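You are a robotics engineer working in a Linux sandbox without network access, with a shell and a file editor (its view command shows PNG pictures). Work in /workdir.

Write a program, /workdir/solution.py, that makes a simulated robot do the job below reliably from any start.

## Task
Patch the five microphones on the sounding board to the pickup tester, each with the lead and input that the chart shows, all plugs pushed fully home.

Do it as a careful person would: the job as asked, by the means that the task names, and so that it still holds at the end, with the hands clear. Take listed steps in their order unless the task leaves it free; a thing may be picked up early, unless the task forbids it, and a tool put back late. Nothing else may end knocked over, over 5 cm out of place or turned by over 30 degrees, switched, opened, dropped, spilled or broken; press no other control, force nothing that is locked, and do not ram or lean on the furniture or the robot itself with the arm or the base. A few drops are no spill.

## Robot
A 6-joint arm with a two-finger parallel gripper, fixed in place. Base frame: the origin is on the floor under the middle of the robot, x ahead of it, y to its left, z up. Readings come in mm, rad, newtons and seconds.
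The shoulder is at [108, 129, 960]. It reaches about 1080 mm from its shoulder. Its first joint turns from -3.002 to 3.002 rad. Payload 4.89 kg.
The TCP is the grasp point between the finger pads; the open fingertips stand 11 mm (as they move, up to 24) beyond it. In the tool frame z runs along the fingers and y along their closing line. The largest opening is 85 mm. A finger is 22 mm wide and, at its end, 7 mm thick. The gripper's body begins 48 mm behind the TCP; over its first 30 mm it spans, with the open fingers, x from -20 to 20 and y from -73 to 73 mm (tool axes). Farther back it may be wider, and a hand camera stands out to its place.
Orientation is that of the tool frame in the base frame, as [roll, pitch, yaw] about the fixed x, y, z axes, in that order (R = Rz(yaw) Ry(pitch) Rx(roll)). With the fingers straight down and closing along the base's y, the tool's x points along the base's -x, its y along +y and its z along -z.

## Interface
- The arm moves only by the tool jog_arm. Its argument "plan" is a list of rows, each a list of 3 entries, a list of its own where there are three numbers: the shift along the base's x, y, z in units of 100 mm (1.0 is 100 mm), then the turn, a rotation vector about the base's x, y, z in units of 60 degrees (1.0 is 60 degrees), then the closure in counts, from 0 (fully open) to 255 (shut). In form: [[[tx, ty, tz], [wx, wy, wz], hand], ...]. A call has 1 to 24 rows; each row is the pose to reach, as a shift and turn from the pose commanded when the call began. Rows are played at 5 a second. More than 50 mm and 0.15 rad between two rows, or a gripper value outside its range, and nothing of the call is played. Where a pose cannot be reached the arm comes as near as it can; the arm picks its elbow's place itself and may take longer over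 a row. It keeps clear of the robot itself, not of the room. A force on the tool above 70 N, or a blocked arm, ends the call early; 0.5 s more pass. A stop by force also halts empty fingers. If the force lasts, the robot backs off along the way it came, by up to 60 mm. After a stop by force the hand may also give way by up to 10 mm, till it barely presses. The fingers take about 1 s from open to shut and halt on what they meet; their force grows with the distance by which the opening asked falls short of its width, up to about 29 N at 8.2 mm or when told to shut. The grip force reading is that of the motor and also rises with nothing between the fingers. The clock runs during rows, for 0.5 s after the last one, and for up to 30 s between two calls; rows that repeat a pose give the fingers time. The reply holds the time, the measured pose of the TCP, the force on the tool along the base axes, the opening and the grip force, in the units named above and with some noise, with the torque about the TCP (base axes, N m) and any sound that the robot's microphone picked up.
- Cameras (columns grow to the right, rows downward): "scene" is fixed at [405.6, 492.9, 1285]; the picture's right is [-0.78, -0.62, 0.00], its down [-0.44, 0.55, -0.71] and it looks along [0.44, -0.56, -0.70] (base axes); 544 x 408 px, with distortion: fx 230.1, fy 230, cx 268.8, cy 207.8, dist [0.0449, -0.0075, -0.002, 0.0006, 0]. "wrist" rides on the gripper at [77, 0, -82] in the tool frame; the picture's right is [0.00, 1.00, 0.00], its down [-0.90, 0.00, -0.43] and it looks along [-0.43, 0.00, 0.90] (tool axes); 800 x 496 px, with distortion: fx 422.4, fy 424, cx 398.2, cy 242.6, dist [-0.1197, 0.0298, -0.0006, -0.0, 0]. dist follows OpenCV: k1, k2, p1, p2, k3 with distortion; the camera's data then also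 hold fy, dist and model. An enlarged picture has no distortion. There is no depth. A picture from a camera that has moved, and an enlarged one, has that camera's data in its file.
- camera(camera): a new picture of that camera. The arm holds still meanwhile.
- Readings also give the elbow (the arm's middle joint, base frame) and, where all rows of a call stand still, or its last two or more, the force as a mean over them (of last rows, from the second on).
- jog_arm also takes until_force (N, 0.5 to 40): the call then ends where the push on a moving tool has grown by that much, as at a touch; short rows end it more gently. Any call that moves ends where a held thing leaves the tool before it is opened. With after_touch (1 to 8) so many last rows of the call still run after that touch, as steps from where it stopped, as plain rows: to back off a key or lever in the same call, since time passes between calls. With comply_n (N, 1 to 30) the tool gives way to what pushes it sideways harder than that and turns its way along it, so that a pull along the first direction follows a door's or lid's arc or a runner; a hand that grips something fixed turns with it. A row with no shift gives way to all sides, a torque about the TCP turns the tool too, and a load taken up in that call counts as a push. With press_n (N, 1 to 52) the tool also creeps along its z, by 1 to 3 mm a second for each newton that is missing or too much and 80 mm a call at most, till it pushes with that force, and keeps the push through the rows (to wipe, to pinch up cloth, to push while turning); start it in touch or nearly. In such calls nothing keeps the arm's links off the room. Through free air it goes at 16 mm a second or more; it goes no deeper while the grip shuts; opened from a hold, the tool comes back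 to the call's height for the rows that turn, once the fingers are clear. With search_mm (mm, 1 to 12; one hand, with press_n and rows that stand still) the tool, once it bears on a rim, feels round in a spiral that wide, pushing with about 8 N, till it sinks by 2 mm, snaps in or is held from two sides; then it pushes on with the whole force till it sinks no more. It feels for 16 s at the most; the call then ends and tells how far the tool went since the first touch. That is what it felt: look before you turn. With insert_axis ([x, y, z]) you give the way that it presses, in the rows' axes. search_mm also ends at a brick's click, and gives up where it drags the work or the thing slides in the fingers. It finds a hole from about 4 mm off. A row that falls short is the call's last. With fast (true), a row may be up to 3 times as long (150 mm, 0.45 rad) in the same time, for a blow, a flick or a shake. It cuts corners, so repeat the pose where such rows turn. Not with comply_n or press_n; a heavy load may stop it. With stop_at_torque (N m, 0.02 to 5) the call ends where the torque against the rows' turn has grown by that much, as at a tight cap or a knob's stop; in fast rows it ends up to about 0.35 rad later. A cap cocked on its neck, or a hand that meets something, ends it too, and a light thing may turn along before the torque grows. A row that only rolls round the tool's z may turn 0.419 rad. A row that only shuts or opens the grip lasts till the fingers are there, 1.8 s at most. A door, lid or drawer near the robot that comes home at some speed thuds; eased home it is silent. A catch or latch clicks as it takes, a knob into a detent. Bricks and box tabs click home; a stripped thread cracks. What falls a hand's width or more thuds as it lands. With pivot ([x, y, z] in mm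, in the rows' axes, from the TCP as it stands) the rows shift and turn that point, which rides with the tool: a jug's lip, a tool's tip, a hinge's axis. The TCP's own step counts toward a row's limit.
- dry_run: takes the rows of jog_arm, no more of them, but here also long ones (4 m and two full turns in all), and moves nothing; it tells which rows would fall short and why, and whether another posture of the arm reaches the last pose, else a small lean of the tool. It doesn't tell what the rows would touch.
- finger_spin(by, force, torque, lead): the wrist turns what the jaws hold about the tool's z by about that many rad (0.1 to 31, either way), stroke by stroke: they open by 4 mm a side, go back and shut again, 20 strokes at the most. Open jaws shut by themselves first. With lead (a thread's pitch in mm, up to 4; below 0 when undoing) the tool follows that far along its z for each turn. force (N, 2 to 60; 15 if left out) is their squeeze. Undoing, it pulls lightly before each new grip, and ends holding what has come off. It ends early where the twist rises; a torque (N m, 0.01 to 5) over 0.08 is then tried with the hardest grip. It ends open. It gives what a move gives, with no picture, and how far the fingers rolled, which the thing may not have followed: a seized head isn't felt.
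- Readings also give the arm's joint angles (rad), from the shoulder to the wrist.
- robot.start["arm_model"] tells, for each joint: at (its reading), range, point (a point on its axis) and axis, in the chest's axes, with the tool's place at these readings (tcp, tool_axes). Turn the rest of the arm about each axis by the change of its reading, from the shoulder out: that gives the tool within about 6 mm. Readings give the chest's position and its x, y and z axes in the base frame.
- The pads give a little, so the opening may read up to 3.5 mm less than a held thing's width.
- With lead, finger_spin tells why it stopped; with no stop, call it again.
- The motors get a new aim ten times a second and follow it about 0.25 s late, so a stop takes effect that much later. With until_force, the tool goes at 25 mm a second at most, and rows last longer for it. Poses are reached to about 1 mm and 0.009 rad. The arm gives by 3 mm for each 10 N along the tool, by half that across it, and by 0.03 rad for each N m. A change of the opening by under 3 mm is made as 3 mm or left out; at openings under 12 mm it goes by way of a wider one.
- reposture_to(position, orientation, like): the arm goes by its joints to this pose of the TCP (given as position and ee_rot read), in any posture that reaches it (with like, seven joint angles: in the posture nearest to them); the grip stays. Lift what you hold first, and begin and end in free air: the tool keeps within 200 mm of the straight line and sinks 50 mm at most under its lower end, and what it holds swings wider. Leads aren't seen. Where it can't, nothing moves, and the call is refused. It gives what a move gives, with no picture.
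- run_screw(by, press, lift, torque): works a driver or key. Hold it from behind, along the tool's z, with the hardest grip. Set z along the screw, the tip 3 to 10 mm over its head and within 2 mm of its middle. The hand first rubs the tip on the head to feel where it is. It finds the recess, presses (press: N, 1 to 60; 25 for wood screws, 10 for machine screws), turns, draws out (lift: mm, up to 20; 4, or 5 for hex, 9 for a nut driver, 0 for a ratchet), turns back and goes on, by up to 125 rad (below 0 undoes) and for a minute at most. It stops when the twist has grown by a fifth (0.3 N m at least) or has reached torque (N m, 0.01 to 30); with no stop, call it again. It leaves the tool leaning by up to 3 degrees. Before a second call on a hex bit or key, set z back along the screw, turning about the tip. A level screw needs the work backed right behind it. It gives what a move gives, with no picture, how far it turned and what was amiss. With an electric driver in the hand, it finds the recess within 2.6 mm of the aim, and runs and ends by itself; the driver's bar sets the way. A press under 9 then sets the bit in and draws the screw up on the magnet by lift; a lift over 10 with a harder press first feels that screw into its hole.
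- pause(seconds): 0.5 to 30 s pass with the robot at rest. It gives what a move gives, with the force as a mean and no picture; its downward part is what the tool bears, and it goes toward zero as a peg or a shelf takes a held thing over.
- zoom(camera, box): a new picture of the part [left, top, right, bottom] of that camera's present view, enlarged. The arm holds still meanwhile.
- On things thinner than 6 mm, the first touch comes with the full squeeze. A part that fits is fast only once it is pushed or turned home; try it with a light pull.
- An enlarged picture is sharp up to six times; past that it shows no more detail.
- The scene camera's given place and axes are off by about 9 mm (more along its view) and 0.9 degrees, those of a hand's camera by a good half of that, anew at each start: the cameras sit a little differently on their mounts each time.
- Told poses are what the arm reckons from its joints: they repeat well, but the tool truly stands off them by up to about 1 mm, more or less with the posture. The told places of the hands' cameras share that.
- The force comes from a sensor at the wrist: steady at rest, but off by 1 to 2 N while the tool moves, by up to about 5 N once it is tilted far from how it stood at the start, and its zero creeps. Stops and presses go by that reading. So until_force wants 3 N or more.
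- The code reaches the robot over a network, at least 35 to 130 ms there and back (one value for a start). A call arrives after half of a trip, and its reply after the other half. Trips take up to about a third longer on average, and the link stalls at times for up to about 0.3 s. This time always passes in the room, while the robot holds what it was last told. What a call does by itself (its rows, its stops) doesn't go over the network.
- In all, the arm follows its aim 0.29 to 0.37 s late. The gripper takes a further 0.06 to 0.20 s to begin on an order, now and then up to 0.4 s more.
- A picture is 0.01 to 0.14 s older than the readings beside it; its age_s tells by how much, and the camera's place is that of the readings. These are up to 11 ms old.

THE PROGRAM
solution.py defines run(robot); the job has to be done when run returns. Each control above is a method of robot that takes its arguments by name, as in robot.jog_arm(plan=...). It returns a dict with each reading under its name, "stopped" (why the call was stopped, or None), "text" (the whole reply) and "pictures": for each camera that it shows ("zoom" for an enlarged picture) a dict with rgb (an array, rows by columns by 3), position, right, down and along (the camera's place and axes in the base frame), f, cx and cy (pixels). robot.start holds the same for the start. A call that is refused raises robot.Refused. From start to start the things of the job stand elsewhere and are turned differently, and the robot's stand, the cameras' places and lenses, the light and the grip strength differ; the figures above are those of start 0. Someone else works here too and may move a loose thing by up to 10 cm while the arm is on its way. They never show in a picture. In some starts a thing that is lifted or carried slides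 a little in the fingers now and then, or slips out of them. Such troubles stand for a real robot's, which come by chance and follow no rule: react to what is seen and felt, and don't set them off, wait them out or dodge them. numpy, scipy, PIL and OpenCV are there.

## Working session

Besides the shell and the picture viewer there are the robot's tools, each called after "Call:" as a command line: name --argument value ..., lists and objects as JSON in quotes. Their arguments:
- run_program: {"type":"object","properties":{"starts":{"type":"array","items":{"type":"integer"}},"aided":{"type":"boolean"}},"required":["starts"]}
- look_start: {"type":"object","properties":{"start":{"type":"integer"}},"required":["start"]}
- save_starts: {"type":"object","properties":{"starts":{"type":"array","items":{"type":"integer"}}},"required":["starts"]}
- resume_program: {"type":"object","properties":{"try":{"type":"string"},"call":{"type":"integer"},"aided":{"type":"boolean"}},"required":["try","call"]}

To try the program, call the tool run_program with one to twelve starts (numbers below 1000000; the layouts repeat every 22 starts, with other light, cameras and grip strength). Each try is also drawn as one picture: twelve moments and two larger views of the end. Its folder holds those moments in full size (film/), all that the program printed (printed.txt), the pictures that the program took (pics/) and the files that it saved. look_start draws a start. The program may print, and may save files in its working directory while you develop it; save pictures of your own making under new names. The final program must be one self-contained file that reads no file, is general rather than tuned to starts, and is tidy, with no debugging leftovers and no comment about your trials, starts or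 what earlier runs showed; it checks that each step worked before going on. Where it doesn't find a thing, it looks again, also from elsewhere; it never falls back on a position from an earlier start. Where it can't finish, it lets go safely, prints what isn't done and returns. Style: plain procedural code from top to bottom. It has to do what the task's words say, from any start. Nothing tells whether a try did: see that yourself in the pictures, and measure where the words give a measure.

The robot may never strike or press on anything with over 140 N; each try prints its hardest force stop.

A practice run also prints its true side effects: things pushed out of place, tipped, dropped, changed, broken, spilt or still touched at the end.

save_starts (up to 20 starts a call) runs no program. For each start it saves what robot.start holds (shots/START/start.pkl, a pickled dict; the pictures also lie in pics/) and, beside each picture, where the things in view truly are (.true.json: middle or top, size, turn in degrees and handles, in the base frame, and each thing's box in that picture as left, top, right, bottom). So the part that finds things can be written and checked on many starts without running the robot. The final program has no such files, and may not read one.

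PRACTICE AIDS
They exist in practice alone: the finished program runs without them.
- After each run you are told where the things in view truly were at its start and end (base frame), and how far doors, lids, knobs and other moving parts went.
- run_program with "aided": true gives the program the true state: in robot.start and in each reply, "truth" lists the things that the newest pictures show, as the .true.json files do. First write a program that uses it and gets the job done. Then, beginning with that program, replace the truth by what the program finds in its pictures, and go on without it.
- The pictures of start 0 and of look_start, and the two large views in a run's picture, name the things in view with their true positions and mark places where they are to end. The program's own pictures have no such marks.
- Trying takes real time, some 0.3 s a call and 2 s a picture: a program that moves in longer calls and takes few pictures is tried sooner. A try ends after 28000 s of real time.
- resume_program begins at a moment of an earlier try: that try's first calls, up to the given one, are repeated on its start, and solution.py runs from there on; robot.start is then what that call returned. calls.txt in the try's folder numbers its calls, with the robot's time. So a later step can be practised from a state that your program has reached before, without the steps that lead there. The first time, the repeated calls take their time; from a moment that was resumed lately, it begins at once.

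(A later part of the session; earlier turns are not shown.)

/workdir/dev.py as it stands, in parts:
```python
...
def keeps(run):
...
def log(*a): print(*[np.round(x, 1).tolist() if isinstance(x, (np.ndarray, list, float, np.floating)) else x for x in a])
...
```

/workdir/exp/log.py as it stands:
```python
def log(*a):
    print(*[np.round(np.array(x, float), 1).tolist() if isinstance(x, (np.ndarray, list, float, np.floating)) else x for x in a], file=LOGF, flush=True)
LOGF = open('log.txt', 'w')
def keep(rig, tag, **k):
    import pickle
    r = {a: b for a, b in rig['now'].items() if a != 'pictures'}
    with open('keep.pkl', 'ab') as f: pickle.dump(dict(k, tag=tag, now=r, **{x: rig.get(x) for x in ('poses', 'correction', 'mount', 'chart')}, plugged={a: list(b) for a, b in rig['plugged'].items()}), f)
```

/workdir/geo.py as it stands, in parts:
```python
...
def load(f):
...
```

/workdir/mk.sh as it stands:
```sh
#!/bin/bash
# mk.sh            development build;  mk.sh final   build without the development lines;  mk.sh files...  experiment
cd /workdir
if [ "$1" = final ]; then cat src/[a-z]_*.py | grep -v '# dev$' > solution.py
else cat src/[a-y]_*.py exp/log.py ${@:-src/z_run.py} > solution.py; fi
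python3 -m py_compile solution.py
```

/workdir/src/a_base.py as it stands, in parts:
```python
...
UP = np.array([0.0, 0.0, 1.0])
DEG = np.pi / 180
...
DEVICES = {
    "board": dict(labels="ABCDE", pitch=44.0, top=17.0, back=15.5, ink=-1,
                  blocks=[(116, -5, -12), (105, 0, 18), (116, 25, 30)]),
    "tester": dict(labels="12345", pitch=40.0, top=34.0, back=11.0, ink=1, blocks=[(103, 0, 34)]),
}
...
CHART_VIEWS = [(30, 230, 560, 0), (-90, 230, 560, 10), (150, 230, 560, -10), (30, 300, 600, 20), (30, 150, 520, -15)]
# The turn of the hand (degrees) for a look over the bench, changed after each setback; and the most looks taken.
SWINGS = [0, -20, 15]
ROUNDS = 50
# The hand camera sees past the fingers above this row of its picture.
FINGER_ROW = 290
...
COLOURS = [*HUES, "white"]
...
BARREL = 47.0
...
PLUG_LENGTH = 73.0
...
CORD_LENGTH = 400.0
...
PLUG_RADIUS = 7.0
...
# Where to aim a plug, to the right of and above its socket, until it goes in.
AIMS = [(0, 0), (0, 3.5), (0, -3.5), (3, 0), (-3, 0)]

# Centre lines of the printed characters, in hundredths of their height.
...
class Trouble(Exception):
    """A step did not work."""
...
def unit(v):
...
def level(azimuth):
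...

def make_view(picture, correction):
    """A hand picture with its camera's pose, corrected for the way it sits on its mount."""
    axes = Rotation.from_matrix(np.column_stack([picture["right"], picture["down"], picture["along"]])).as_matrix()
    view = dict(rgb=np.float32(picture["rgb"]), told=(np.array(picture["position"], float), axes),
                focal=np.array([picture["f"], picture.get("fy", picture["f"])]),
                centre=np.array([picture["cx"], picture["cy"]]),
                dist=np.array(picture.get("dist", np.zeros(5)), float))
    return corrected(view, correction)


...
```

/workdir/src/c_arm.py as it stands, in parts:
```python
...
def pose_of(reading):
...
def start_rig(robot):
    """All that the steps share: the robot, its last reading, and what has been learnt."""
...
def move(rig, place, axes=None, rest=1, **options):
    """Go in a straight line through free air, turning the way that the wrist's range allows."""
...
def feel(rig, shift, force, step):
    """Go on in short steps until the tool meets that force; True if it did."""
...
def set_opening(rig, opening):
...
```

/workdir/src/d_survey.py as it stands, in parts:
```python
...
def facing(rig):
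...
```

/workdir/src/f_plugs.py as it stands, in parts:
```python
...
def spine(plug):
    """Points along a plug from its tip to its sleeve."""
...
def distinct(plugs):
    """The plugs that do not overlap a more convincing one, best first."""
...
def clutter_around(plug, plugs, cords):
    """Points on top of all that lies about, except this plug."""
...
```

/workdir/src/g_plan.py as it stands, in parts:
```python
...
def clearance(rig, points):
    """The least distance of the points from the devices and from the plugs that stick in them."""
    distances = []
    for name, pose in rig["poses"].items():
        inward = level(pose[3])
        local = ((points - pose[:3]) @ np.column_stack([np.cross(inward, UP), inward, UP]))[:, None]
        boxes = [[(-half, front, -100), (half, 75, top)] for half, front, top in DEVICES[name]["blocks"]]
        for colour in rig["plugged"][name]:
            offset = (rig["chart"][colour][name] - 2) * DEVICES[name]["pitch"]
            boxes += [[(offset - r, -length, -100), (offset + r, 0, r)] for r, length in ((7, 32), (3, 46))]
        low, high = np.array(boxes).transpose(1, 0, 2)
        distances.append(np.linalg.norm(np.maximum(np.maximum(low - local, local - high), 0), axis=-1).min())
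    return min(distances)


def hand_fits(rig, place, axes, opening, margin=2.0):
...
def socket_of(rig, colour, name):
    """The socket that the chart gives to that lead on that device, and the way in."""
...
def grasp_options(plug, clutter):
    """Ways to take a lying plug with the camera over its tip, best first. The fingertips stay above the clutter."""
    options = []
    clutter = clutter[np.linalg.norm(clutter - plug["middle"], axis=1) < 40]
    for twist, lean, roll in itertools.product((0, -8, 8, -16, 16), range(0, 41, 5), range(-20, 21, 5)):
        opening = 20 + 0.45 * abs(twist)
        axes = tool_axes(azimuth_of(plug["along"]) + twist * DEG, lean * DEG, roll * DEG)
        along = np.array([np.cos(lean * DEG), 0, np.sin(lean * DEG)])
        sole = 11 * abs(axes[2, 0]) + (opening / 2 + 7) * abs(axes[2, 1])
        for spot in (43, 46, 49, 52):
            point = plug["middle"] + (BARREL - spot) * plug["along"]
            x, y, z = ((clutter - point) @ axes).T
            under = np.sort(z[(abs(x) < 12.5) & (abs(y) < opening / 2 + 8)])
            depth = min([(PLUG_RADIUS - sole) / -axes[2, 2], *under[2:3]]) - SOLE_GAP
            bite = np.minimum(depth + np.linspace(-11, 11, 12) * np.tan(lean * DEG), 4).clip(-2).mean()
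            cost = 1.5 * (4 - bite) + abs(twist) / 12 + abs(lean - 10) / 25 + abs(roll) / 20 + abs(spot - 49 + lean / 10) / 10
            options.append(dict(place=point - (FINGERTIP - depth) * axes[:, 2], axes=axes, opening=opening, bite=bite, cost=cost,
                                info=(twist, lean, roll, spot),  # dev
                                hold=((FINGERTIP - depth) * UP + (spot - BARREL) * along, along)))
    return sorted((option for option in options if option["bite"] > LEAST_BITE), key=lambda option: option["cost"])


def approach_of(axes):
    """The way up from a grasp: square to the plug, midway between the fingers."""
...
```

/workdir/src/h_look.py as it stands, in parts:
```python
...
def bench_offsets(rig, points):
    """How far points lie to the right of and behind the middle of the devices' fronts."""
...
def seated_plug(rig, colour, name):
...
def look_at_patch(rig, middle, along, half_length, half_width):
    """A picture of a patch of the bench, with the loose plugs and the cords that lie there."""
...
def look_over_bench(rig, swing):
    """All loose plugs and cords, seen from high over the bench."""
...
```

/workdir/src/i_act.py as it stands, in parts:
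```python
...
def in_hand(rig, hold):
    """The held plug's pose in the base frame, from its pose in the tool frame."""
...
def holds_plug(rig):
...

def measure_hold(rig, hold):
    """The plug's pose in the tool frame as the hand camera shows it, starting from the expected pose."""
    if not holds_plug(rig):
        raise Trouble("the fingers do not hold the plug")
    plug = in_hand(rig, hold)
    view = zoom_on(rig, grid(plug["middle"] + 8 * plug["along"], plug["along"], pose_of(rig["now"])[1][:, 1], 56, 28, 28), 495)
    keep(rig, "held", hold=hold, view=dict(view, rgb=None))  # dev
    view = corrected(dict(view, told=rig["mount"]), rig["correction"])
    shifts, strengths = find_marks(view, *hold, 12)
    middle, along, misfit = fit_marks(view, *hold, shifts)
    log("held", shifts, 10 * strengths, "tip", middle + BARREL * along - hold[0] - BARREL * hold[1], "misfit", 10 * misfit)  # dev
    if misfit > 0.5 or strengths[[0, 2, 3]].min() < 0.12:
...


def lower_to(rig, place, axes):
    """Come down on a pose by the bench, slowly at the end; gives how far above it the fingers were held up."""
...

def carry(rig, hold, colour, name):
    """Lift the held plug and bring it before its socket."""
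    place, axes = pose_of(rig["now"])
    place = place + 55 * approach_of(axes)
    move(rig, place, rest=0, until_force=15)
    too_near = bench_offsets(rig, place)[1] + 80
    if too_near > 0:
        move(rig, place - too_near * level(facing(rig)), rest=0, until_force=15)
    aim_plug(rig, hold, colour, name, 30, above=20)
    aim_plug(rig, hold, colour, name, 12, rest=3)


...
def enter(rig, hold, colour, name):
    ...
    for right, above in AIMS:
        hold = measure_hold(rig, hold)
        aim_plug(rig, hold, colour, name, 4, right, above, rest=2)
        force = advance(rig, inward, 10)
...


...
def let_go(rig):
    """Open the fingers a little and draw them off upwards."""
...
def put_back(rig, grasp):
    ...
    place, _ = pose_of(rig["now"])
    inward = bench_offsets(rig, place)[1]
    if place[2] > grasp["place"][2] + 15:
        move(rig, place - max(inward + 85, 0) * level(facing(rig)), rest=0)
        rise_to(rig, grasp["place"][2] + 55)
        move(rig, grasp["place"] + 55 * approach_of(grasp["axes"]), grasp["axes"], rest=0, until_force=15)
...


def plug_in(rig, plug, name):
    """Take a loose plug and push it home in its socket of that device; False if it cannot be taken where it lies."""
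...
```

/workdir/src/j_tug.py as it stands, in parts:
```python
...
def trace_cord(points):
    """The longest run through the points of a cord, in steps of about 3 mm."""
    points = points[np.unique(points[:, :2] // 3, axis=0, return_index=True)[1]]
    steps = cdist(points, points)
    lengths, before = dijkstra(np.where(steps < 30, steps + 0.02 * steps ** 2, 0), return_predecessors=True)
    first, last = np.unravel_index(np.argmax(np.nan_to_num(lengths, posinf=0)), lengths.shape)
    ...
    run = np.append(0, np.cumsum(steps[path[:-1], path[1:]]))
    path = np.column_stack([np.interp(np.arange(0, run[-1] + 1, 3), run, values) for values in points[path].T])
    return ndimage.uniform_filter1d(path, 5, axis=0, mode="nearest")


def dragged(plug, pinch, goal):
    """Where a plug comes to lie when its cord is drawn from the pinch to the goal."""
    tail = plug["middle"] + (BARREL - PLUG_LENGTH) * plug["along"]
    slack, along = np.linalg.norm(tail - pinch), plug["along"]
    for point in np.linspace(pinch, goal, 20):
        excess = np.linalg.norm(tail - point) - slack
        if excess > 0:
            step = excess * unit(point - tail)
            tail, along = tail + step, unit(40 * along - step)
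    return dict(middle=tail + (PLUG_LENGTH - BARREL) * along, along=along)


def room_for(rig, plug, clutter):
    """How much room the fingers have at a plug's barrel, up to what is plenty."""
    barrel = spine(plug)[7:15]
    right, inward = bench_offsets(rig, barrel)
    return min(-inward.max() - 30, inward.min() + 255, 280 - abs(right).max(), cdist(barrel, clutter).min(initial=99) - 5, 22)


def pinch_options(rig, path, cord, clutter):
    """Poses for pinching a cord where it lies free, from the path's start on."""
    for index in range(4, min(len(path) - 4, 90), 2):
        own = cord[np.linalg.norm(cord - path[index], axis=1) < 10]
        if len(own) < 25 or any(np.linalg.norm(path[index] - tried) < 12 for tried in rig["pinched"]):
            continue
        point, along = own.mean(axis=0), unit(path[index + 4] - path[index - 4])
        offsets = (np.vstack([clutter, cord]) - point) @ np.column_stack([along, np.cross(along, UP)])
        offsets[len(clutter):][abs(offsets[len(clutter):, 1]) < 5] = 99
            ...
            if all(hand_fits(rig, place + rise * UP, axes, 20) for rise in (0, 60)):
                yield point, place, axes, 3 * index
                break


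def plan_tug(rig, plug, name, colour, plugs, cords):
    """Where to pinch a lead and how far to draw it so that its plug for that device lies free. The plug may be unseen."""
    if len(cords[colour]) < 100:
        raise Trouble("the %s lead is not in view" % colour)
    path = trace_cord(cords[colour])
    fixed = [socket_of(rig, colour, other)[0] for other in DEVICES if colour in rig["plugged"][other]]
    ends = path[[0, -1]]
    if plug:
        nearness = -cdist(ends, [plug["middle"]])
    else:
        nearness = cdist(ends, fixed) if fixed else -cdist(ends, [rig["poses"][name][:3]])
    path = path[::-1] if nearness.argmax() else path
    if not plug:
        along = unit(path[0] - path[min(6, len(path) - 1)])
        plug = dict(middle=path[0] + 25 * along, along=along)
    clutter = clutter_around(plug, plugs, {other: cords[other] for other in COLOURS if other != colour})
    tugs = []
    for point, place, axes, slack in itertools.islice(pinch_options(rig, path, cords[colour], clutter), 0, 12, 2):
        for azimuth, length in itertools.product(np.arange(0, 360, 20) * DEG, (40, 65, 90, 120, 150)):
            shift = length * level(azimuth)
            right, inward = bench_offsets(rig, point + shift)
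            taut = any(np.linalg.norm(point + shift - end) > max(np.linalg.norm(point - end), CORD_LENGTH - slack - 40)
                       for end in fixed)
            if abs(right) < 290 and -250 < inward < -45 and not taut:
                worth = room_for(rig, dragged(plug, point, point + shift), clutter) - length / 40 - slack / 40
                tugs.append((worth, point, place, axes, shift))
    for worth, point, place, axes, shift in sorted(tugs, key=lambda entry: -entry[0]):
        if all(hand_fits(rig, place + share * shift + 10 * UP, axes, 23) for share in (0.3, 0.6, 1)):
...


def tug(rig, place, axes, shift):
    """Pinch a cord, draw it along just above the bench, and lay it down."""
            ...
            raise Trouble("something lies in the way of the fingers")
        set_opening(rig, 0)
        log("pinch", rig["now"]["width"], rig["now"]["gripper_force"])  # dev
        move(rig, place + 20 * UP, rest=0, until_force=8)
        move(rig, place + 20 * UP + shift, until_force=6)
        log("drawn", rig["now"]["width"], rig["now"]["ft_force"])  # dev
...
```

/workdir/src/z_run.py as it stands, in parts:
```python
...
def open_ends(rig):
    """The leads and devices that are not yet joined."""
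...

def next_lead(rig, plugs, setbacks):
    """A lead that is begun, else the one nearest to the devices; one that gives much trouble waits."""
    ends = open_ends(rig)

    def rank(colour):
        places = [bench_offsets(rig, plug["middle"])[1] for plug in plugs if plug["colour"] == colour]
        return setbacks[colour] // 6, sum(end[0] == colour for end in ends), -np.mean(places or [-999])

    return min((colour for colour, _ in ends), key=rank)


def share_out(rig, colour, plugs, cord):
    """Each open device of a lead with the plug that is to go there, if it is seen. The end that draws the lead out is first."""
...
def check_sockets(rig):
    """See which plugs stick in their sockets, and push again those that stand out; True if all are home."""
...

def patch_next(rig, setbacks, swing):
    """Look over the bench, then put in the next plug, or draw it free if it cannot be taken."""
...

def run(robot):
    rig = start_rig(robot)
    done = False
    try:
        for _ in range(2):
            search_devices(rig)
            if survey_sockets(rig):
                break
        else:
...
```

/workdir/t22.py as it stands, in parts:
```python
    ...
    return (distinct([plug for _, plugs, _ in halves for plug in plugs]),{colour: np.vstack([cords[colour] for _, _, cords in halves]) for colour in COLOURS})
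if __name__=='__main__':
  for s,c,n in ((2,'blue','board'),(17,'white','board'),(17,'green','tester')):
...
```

View /workdir/v/hv.png

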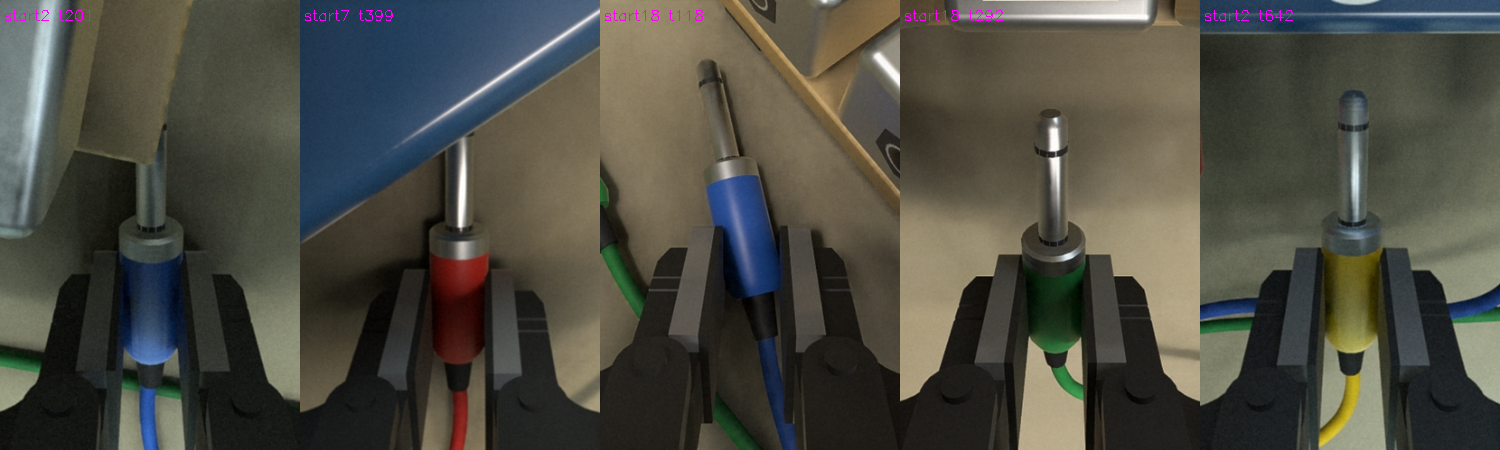

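```bash
cd /workdir && python3 - <<'E'
def edit(p,*pairs):
    s=open(p).read()
    for a,b in pairs:
        assert a in s,(p,a)
        s=s.replace(a,b)
    open(p,'w').write(s)
edit('src/a_base.py',
("# The turn of the hand (degrees) for a look over the bench, changed after each setback; and the most looks taken.\nSWINGS = [0, -20, 15]\nROUNDS = 50\n",
 "# Turns of the hand (degrees) for further looks over the bench.\nSWINGS = [-20, 15]\n"
 "# The part of the bench in which cords are taken and laid down: half its width, and its depth before the devices.\nWORK_WIDTH, WORK_DEPTH = 295.0, 255.0\n"),
("AIMS = [(0, 0), (0, 3.5), (0, -3.5), (3, 0), (-3, 0)]\n","AIMS = [(0, 0), (0, 3.5), (0, -3.5), (3, 0), (-3, 0)]\n"
 "# Tries with a plug before it is drawn elsewhere, with a lead before it waits its turn again, and in all.\nPLUG_TRIES, LEAD_TRIES, ALL_TRIES = 3, 8, 60\n"))
edit('src/g_plan.py',("((7, 32), (3, 46))","((7, 32), (3, 68))"),
("""        opening = 20 + 0.45 * abs(twist)
""","""        if twist and lean > 20:
            continue
        opening = 20 + 0.45 * abs(twist)
"""),
("cost = 1.5 * (4 - bite) + abs(twist)","cost = 1.5 * max(3.5 - bite, 0) + abs(twist)"))
edit('src/i_act.py',
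("""    if not holds_plug(rig):
        raise Trouble("the fingers do not hold the plug")
    plug = in_hand(rig, hold)
    view""","""    plug = in_hand(rig, hold)
    view"""),
("""    set_opening(rig, 0)
    place, axes = pose_of(rig["now"])
    return measure_hold(rig, (((plug["middle"] - place) @ axes) * [1, 0, 1], grasp["hold"][1]))
""","""    grip_plug(rig)
    place, axes = pose_of(rig["now"])
    return ((plug["middle"] - place) @ axes) * [1, 0, 1], grasp["hold"][1]
"""),
("def measure_hold(","""def grip_plug(rig):
    set_opening(rig, 0)
    if not holds_plug(rig):
        raise Trouble("the fingers did not get the plug")


def measure_hold("""),
("""        set_opening(rig, 0)
        if not holds_plug(rig):
            raise Trouble("the fingers do not hold the plug")
        press_home""","""        grip_plug(rig)
        press_home"""),
('''    """Lift the held plug and bring it before its socket."""
    place, axes = pose_of(rig["now"])
    place = place + 55 * approach_of(axes)
    move(rig, place, rest=0, until_force=15)
    too_near = bench_offsets(rig, place)[1] + 80
    if too_near > 0:
        move(rig, place - too_near * level(facing(rig)), rest=0, until_force=15)
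''','''    """Lift the held plug, keeping its tip clear of the devices, and bring it before its socket."""
    back_off(rig, spine(in_hand(rig, hold))[0], 12, 3)
    place, axes = pose_of(rig["now"])
    move(rig, place + 55 * approach_of(axes), rest=0, until_force=15)
    back_off(rig, pose_of(rig["now"])[0], 80)
'''),
("def carry(",'''def back_off(rig, point, distance, rise=0):
    """Move away from the devices until a point that rides with the hand is that far before them."""
    too_near = bench_offsets(rig, point)[1] + distance
    if too_near > 0:
        move(rig, pose_of(rig["now"])[0] - too_near * level(facing(rig)) + rise * UP, rest=0, until_force=25)


def carry('''),
("""    inward = bench_offsets(rig, place)[1]
    if place[2] > grasp["place"][2] + 15:
        move(rig, place - max(inward + 85, 0) * level(facing(rig)), rest=0)
""","""    if place[2] > grasp["place"][2] + 15:
        back_off(rig, place, 85)
"""),
("""        hold = measure_hold(rig, hold)
        aim_plug""","""        if not holds_plug(rig):
            raise Trouble("the plug has slipped out of the fingers")
        hold = measure_hold(rig, hold)
        aim_plug"""))
edit('src/j_tug.py',
('''    """The longest run through the points of a cord, in steps of about 3 mm."""
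    points = points[np.unique(points[:, :2] // 3, axis=0, return_index=True)[1]]
    steps = cdist(points, points)
''','''    """The centre line of the longest run through the points of a cord, in steps of 1 mm."""
    if len(points) < 100:
        return np.zeros((0, 3))
    knots = points[np.unique(points[:, :2] // 3, axis=0, return_index=True)[1]]
    near = cdist(knots, points) < 4.5
    knots = near @ points / near.sum(axis=1, keepdims=True)
    steps = cdist(knots, knots)
'''),
('''    path = np.column_stack([np.interp(np.arange(0, run[-1] + 1, 3), run, values) for values in points[path].T])
    return ndimage.uniform_filter1d(path, 5, axis=0, mode="nearest")
''','''    path = np.column_stack([np.interp(np.arange(run[-1] + 1), run, values) for values in knots[path].T])
    return ndimage.uniform_filter1d(path, 9, axis=0, mode="nearest")


def covered_leads(colours, plugs, cords):
    """Those of these leads across which another of them lies: the upper one shows on the lower one's centre line."""
    lines, shown = {}, {}
    for colour in colours:
        spines = [np.linspace(*spine(plug)[[0, -1]], 70) for plug in plugs if plug["colour"] == colour]
        lines[colour], shown[colour] = (np.vstack([part, *spines])[:, :2] for part in (trace_cord(cords[colour]), cords[colour]))
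    hides = {(upper, lower): np.sum(cdist(shown[upper], lines[lower]).min(axis=1, initial=9) < 1.5)
             for upper, lower in itertools.permutations(colours, 2)}
    log("hides", {k: int(v) for k, v in hides.items() if v})  # dev
    return {lower for upper, lower in hides if hides[upper, lower] > hides[lower, upper] + 1}
'''),
("min(-inward.max() - 30, inward.min() + 255, 280 - abs(right).max(), cdist(barrel, clutter).min(initial=99) - 5, 22)",
 "min(-inward.max() - 30, inward.min() + WORK_DEPTH - 15, WORK_WIDTH - 15 - abs(right).max(),\n               cdist(barrel, clutter).min(initial=99) - 5, 22)"),
('''    for index in range(4, min(len(path) - 4, 90), 2):
        own = cord[np.linalg.norm(cord - path[index], axis=1) < 10]
        if len(own) < 25 or any(np.linalg.norm(path[index] - tried) < 12 for tried in rig["pinched"]):
            continue
        point, along = own.mean(axis=0), unit(path[index + 4] - path[index - 4])
''','''    for index in range(12, min(len(path) - 12, 270), 6):
        point, along = path[index], unit(path[index + 12] - path[index - 12])
        if (not in_work_area(rig, point) or np.sum(np.linalg.norm(cord - point, axis=1) < 10) < 25
                or any(np.linalg.norm(point - tried) < 12 for tried in rig["pinched"])):
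            continue
'''),
("yield point, place, axes, 3 * index","yield point, place, axes, index"),
("def pinch_options(",'''def in_work_area(rig, point):
    right, inward = bench_offsets(rig, point)
    return abs(right) < WORK_WIDTH and inward > -WORK_DEPTH


def pinch_options('''),
('''    if len(cords[colour]) < 100:
        raise Trouble("the %s lead is not in view" % colour)
    path = trace_cord(cords[colour])
''','''    path = trace_cord(cords[colour])
    if len(path) < 40:
        raise Trouble("the %s lead is not in view" % colour)
'''),
('''    if not plug:
        along = unit(path[0] - path[min(6, len(path) - 1)])
        plug = dict(middle=path[0] + 25 * along, along=along)
''','''    if plug:
        unseen = np.linalg.norm(spine(plug)[-1] - path[0])
    else:
        along, unseen = unit(path[0] - path[20]), np.clip(CORD_LENGTH - len(path) + 20, 0, 220)
        plug = dict(middle=path[0] + (unseen + PLUG_LENGTH - BARREL) * along, along=along)
'''),
('''    for point, place, axes, slack in itertools.islice(pinch_options(rig, path, cords[colour], clutter), 0, 12, 2):
        for azimuth, length in itertools.product(np.arange(0, 360, 20) * DEG, (40, 65, 90, 120, 150)):
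            shift = length * level(azimuth)
            right, inward = bench_offsets(rig, point + shift)
            taut = any(np.linalg.norm(point + shift - end) > max(np.linalg.norm(point - end), CORD_LENGTH - slack - 40)
                       for end in fixed)
            if abs(right) < 290 and -250 < inward < -45 and not taut:
                worth = room_for(rig, dragged(plug, point, point + shift), clutter) - length / 40 - slack / 40
                tugs.append((worth, point, place, axes, shift))
''','''    for point, place, axes, run in itertools.islice(pinch_options(rig, path, cords[colour], clutter), 0, 12, 2):
        spans = [np.linalg.norm(point - end) for end in fixed]
        for azimuth, length in itertools.product(np.arange(0, 360, 15) * DEG, (40, 65, 90, 120, 150, 200, 250, 300)):
            goal = point + length * level(azimuth)
            spare = min((max(span, CORD_LENGTH - unseen - run) - np.linalg.norm(goal - end) for span, end in zip(spans, fixed)),
                        default=0)
            if spare >= 0 and in_work_area(rig, goal) and bench_offsets(rig, goal)[1] < -45:
                worth = room_for(rig, dragged(plug, point, goal), clutter) - (length + run + spare) / 35
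                tugs.append((worth, point, place, axes, goal - point))
'''),
("fixed = [socket_of(rig, colour, other)[0] for other","fixed = [spine(seated_plug(rig, colour, other))[-1] for other"))
edit('src/z_run.py',
('''def next_lead(rig, plugs, setbacks):
    """A lead that is begun, else the one nearest to the devices; one that gives much trouble waits."""
    ends = open_ends(rig)

    def rank(colour):
        places = [bench_offsets(rig, plug["middle"])[1] for plug in plugs if plug["colour"] == colour]
        return setbacks[colour] // 6, sum(end[0] == colour for end in ends), -np.mean(places or [-999])

    return min((colour for colour, _ in ends), key=rank)
''','''def next_lead(rig, plugs, cords, tries):
    """A lead that is begun, else the uncovered one nearest to the devices; one that gives much trouble waits."""
    ends = collections.Counter(colour for colour, _ in open_ends(rig))
    covered = covered_leads(ends, plugs, cords)

    def rank(colour):
        places = [bench_offsets(rig, plug["middle"])[1] for plug in plugs if plug["colour"] == colour]
        return tries[colour] // LEAD_TRIES, ends[colour], colour in covered, -np.mean(places or [-999])

    return min(ends, key=rank)
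'''))
s=open('src/z_run.py').read()
a=s.index("def patch_next"); b=s.index("def run(")
s=s[:a]+'''def patch_next(rig, tries):
    """Look over the bench, then put in the next plug, or draw it into the open if it cannot be taken."""
    plugs, cords = look_over_bench(rig, 0)
    colour = next_lead(rig, plugs, cords, tries)
    tries[colour] += 1
    for swing in SWINGS:
        if not any(plug["colour"] == colour for plug in plugs):
            plugs = distinct(plugs + look_over_bench(rig, swing * DEG)[0])
    log("seen", *["%s(%.0f,%.0f)" % (p["colour"][0], *bench_offsets(rig, p["middle"])) for p in plugs])  # dev
    name, plug = min(share_out(rig, colour, plugs, cords[colour]),
                     key=lambda end: (end[1] is None, tries[colour, end[0]] >= PLUG_TRIES))
    log("==", colour, name, tries[colour, name], rig["now"]["time"])  # dev
    tries[colour, name] += 1
    if tries[colour, name] > PLUG_TRIES:
        tries[colour, name] = 0
        tug(rig, *plan_tug(rig, plug, name, colour, plugs, cords))
    elif plug is None:
        check_sockets(rig)
        tries[colour, name] = PLUG_TRIES
    elif plug_in(rig, plug, name):
        print("%s lead pushed home in the %s" % (colour, name))
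        tries.clear()
    else:
        tries[colour, name] = PLUG_TRIES


def patch_all(rig):
    """True once all ten plugs are seen to be home."""
    tries = collections.Counter()
    for _ in range(ALL_TRIES):
        try:
            if not open_ends(rig):
                if check_sockets(rig):
                    return True
            elif all(tries[colour] >= 2 * LEAD_TRIES for colour, _ in open_ends(rig)):
                break
            else:
                patch_next(rig, tries)
        except Trouble as trouble:
            print("trying again:", trouble)
            log("TROUBLE", str(trouble))  # dev
    return False


'''+s[b:]
open('src/z_run.py','w').write(s)
E
cat > t23.py <<'E'
# replay the overviews of a run: covered leads, next lead
from dev import *
import sys, dev
def replay(k,l):
    it=iter([k['view'],l['view']]); dev.zoom_on=lambda rig,pts,lowest=0: next(it)
    rb=type('R',(),{})(); rb.start=pickle.load(open('shots/0/start.pkl','rb')); rig=start_rig(rb)
    rig.update({x:k[x] for x in ('poses','correction','mount','chart','plugged')})
    halves=[dev.look_at_patch(rig,*x['patch']) for x in (k,l)]
    return rig,distinct([plug for _, plugs, _ in halves for plug in plugs]),{colour: np.vstack([cords[colour] for _, _, cords in halves]) for colour in COLOURS}
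def overviews(run): 
    K=[k for k in keeps('runs/'+run) if k['tag']=='patch' and k['patch'][2]==230]; return list(zip(K[::2],K[1::2]))
if __name__=='__main__':
  for run,idx,tugs in (('014_start7',(0,10,11),{11:('white','tester')}),('014_start18',(0,10,11),{11:('white','tester')}),('014_start2',(0,2,8),{2:('blue','board')})):
    O=overviews(run)
    for i in idx:
        rig,plugs,cords=replay(*O[i]); print(run,i,next_lead(rig,plugs,cords,collections.Counter()),{c:len(trace_cord(v)) for c,v in cords.items()})
        if i in tugs: c,n=tugs[i]; t=time.time(); plan_tug(rig,None,n,c,plugs,cords); print(time.time()-t)
E
python3 t23.py
```

```text
hides {('yellow', 'white'): 14}
014_start7 0 green {'red': 389, 'yellow': 389, 'green': 416, 'blue': 384, 'white': 434}
hides {('yellow', 'white'): 15}
014_start7 10 yellow {'red': 430, 'yellow': 389, 'green': 430, 'blue': 427, 'white': 435}
hides {}
014_start7 11 white {'red': 429, 'yellow': 0, 'green': 430, 'blue': 427, 'white': 255}
tug [-180.2, -252.5] [-3.9, -75.2] -56.0
0.409747838973999
hides {('yellow', 'white'): 14}
014_start18 0 blue {'red': 389, 'yellow': 387, 'green': 385, 'blue': 384, 'white': 387}
hides {('yellow', 'white'): 13}
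014_start18 10 yellow {'red': 435, 'yellow': 389, 'green': 432, 'blue': 430, 'white': 386}
hides {}
014_start18 11 white {'red': 435, 'yellow': 0, 'green': 433, 'blue': 430, 'white': 266}
tug [-143.7, -250.9] [-92.4, -57.6] -50.9
0.4136013984680176
hides {('blue', 'green'): 25}
014_start2 0 blue {'red': 387, 'yellow': 388, 'green': 387, 'blue': 296, 'white': 388}
hides {('blue', 'green'): 39}
014_start2 2 blue {'red': 385, 'yellow': 386, 'green': 388, 'blue': 355, 'white': 390}
tug [-27.0, -45.2] [25.3, -238.2] 8.9
0.40097832679748535
hides {('blue', 'red'): 10, ('blue', 'yellow'): 20, ('blue', 'green'): 16, ('blue', 'white'): 15, ('white', 'blue'): 2}
014_start2 8 blue {'red': 430, 'yellow': 439, 'green': 387, 'blue': 410, 'white': 400}
```

```bash
cd /workdir && cat > ed.py <<'E'
def edit(p,*pairs):
    s=open(p).read()
    for a,b in pairs:
        assert a in s,(p,a)
        s=s.replace(a,b)
    open(p,'w').write(s)
def between(p,a,b,new):
    s=open(p).read(); i=s.index(a); j=s.index(b,i) if b else len(s); open(p,'w').write(s[:i]+new+s[j:])
E
python3 - <<'E'
from ed import *
between('src/j_tug.py','def dragged','def in_work_area','''def dragged(plug, pinch, goal):
    """Where a plug comes to lie when its cord is drawn from the pinch to the goal."""
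    tail, along = plug["middle"] + (BARREL - PLUG_LENGTH) * plug["along"], plug["along"]
    slack = np.linalg.norm(tail - pinch)
    for point in np.linspace(pinch, goal, 16):
        way = (point - tail) * [1, 1, 0]
        excess = np.linalg.norm(way) - np.sqrt(max(slack ** 2 - (point[2] - tail[2]) ** 2, 1))
        if excess > 0:
            tail, along = tail + excess * unit(way), unit(40 * along - excess * unit(way))
    return dict(middle=tail + (PLUG_LENGTH - BARREL) * along, along=along)


def room_for(rig, plug, clutter):
    """How much room the fingers have at a plug's barrel, up to what is plenty."""
    top = spine(plug)[7:15] + PLUG_RADIUS * UP
    right, inward = bench_offsets(rig, top)
    return min(-inward.max() - 35, inward.min() + WORK_DEPTH - 45, WORK_WIDTH - 25 - abs(right).max(),
               cdist(top, clutter).min(initial=99) - 5, 15)


''')
between('src/j_tug.py','def plan_tug',None,'''def loose_run(rig, plug, name, path, fixed):
    """The cord's path from the end that is to go to the device, the cord not seen there, and the plug, seen or not."""
    ends = path[[0, -1]]
    if plug:
        nearness = -cdist(ends, [plug["middle"]])
    else:
        nearness = cdist(ends, fixed) if fixed else -cdist(ends, [rig["poses"][name][:3]])
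    path = path[::-1] if nearness.argmax() else path
    if plug:
        return path, np.linalg.norm(spine(plug)[-1] - path[0]), plug
    along, unseen = unit(path[0] - path[20]), np.clip(CORD_LENGTH - len(path) + 20, 0, 220)
    return path, unseen, dict(middle=path[0] + (unseen + PLUG_LENGTH - BARREL) * along, along=along)


def plan_tug(rig, plug, colour, name, plugs, cords):
    """Where to pinch a lead and how far to draw it so that its plug for that device comes to lie free."""
    path = trace_cord(cords[colour])
    if len(path) < 40:
        raise Trouble("the %s lead is not in view" % colour)
    fixed = [spine(seated_plug(rig, colour, other))[-1] for other in DEVICES if colour in rig["plugged"][other]]
    path, unseen, plug = loose_run(rig, plug, name, path, fixed)
    clutter = clutter_around(plug, plugs, {other: cords[other] for other in COLOURS if other != colour})
    tugs = []
    for point, place, axes, run in itertools.islice(pinch_options(rig, path, cords[colour], clutter), 0, 12, 2):
        tether = max([CORD_LENGTH - unseen - run, *(np.linalg.norm(point - end) for end in fixed)])
        outermost = min(bench_offsets(rig, point)[1], -170)
        for azimuth, length, lift in itertools.product(range(0, 360, 15), (40, 65, 90, 120, 160, 200), (20, 70, 130)):
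            goal = point + length * level(azimuth * DEG) + lift * UP
            spare = min((tether - np.linalg.norm(goal - end) for end in fixed), default=0)
            if (spare >= 0 and lift <= max(20, 0.75 * (unseen + run)) and in_work_area(rig, goal)
                    and outermost < bench_offsets(rig, goal)[1] < -60):
                worth = room_for(rig, dragged(plug, point, goal), clutter) - (length + lift + run + spare / 2) / 35
                tugs.append((worth, point, place, axes, goal - point))
    for worth, point, place, axes, shift in sorted(tugs, key=lambda entry: -entry[0]):
        if all(hand_fits(rig, place + share * shift, axes, 23) for share in (0.3, 0.6, 1)):
            log("tug", bench_offsets(rig, point), bench_offsets(rig, point + shift), shift[2], worth)  # dev
            rig["pinched"].append(point)
            return place, axes, shift
    raise Trouble("the %s lead cannot be taken anywhere" % colour)


def tug(rig, place, axes, shift):
    """Pinch a cord, draw it along, and lay it down."""
    set_opening(rig, 20)
    move(rig, place + 110 * UP, axes, rest=0)
    try:
        if lower_to(rig, place, axes) > 3 or set_opening(rig, 0) < 1:
            raise Trouble("the fingers did not get the cord")
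        move(rig, place + 20 * UP, rest=0, until_force=8)
        move(rig, place + shift, until_force=6)
        log("drawn", rig["now"]["width"], rig["now"]["ft_force"])  # dev
        feel(rig, (8 - shift[2]) * UP, 4, 2.0)
    finally:
        let_go(rig)


''')
edit('src/z_run.py',("plan_tug(rig, plug, name, colour, plugs, cords)","plan_tug(rig, plug, colour, name, plugs, cords)"))
edit('t23.py',("plan_tug(rig,None,n,c,plugs,cords)","plan_tug(rig,None,c,n,plugs,cords)"))
E
python3 t23.py | grep -A1 tug
cat > res.py <<'E'
# res.py run time [rounds]: build a solution that resumes from the call before the overview nearest to that time
from dev import *
import sys,subprocess
run,t=sys.argv[1],float(sys.argv[2]); rounds=int(sys.argv[3]) if len(sys.argv)>3 else 60
K=[k for k in keeps('runs/'+run) if k['tag']=='patch' and k['patch'][2]==230][::2]; k=min(K,key=lambda k:abs(k['now']['time']-t))
first=[k for k in keeps('runs/'+run) if k['tag']=='start']
st=first[0]['start'] if first else pickle.load(open('shots/%s/start.pkl'%run.split('start')[1],'rb'))
rb=type('R',(),{})(); rb.start=st; rig=start_rig(rb); rig.pop('robot'); rig.pop('now'); rig['lens']['rgb']=np.zeros((496,800,3),np.uint8)[:, :, :0]
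rig.update({x:k[x] for x in ('poses','correction','mount','chart','plugged')}); rig['closure']=186
import base64,zlib
open('exp/resume.py','w').write(open('src/z_run.py').read()+'''
def run(robot):
    import pickle,base64,zlib
    global ALL_TRIES
    ALL_TRIES=%d
    rig=pickle.loads(zlib.decompress(base64.b64decode(%r))); rig.update(robot=robot,now=robot.start)
    print(patch_all(rig),open_ends(rig))
'''%(rounds,base64.b64encode(zlib.compress(pickle.dumps(rig)))))
subprocess.run(['./mk.sh','exp/resume.py'])
calls=[l.split() for l in open('runs/%s/calls.txt'%run)]
print([c for c in calls if c[0].isdigit() and c[3]=='jog_arm' and float(c[1])<=k['now']['time']+0.06][-1])
E
cat >> exp/log.py <<'E'
_start_rig = start_rig
def start_rig(robot):
    rig = _start_rig(robot); keep(rig, 'start', start=robot.start); return rig
E
python3 res.py 014_start7 516 5
```

```text
tug [-180.2, -252.5] [-280.6, -79.5] 130.0 -36.2
0.7059743404388428
--
tug [-143.7, -250.9] [-244.1, -78.0] 130.0 -23.6
0.7699239253997803
--
tug [-34.5, -22.5] [107.3, -163.5] 20.0 -4.7
0.5337786674499512
['268', '516.7', 's', 'jog_arm']
```

Call:
resume_program --try "014_start7" --call 268

```text
start 7: the program ran to its end; ended at 698 s after 95 calls; force stops 0; side effects: pt yellow lead a on the floor; pt yellow lead b on the floor; picture: runs/015_start7/film.png
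truly, at the start (base frame, mm): red patch lead middle [608.0, 280.0, 743.0]; red jack plug middle [438.0, 115.0, 747.0], turned -50.0 degrees; red jack plug middle [779.0, 443.0, 747.0], turned -50.0 degrees; white patch lead middle [662.0, 215.0, 743.0]; white jack plug middle [494.0, 62.0, 747.0], turned -32.0 degrees; white jack plug middle [833.0, 372.0, 747.0], turned -39.0 degrees; green patch lead middle [541.0, 388.0, 743.0]; green jack plug middle [367.0, 227.0, 747.0], turned -52.0 degrees; green jack plug middle [716.0, 547.0, 747.0], turned -51.0 degrees; yellow patch lead middle [721.0, 294.0, 744.0]; yellow jack plug middle [582.0, 106.0, 747.0], turned 152.0 degrees; yellow jack plug middle [886.0, 462.0, 747.0], turned -40.0 degrees; blue patch lead middle [583.0, 313.0, 743.0]; blue jack plug middle [420.0, 142.0, 747.0], turned -48.0 degrees; blue jack plug middle [747.0, 484.0, 747.0], turned -47.0 degrees; patch chart middle [292.0, 543.0, 873.0], turned 50.0 degrees
truly, at the end (base frame, mm): red patch lead middle [532.0, 282.0, 757.0]; red jack plug middle [364.0, 233.0, 786.0], turned -133.0 degrees; red jack plug middle [589.0, 458.0, 786.0], turned 44.0 degrees; white patch lead middle [548.0, 257.0, 766.0]; white jack plug middle [395.0, 264.0, 786.0], turned 61.0 degrees; white jack plug middle [560.0, 430.0, 786.0], turned 58.0 degrees; green patch lead middle [603.0, 366.0, 767.0]; green jack plug middle [426.0, 295.0, 786.0], turned -135.0 degrees; green jack plug middle [673.0, 543.0, 786.0], turned -135.0 degrees; yellow patch lead middle [851.0, 265.0, 7.0]; yellow jack plug middle [914.0, 284.0, 7.0], turned -102.0 degrees; yellow jack plug middle [982.0, 358.0, 7.0], turned -32.0 degrees; blue patch lead middle [649.0, 349.0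, 761.0]; blue jack plug middle [488.0, 358.0, 786.0], turned 46.0 degrees; blue jack plug middle [645.0, 514.0, 786.0], turned 19.0 degrees; patch chart middle [292.0, 543.0, 873.0], turned 50.0 degrees
white lead pushed home in the tester
False [('yellow', 'board'), ('yellow', 'tester')]
```

```bash
cd /workdir && grep -v "socket\|push" runs/015_start7/log.txt | head -20 | cut -c1-140; ./mk.sh; cat > sm.py <<'E'
# sm.py prefix : one line per try, from its log
import sys,glob,re
for d in sorted(glob.glob('runs/%s_*'%sys.argv[1]),key=lambda d:int(d.split('start')[1])):
    out=[]
    for l in open(d+'/log.txt'):
        w=l.split()
        if l.startswith('=='): out.append(' %s%s'%(w[1][0],w[2][0].upper()))
        elif l.startswith('TROUBLE'): out.append('!(%s)'%' '.join(w[1:])[4:34])
        elif l.startswith('tug'): out.append('+tug')
        elif l.startswith('enter') and (w[1],w[2])!=('0','0'): out.append('+aim')
        elif l.startswith('grasp') and float(w[-1])<1.5: out.append('~')
        elif l.startswith('socket red board'): out.append(' |')
    print(d[5:],''.join(out))
E
```

```text
hides {}
seen
== white tester 0 524.2
hides {}
seen
== white tester 3 539.1
tug [-180.2, -251.7] [-280.6, -78.8] 130.0 -36.7
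down 0.2 [-0.4, -0.3, -0.3]
drawn 2.7 [0.0, 0.0, -0.5]
hides {}
seen
== white tester 0 583.8
hides {}
seen
== white tester 3 598.6
tug [-260.0, -254.3] [-208.7, -61.0] 130.0 -25.2
down 0.1 [-0.5, 0.0, -0.4]
drawn 2.7 [-0.3, -0.3, -1.0]
hides {}
seen w(-176,-256)
```

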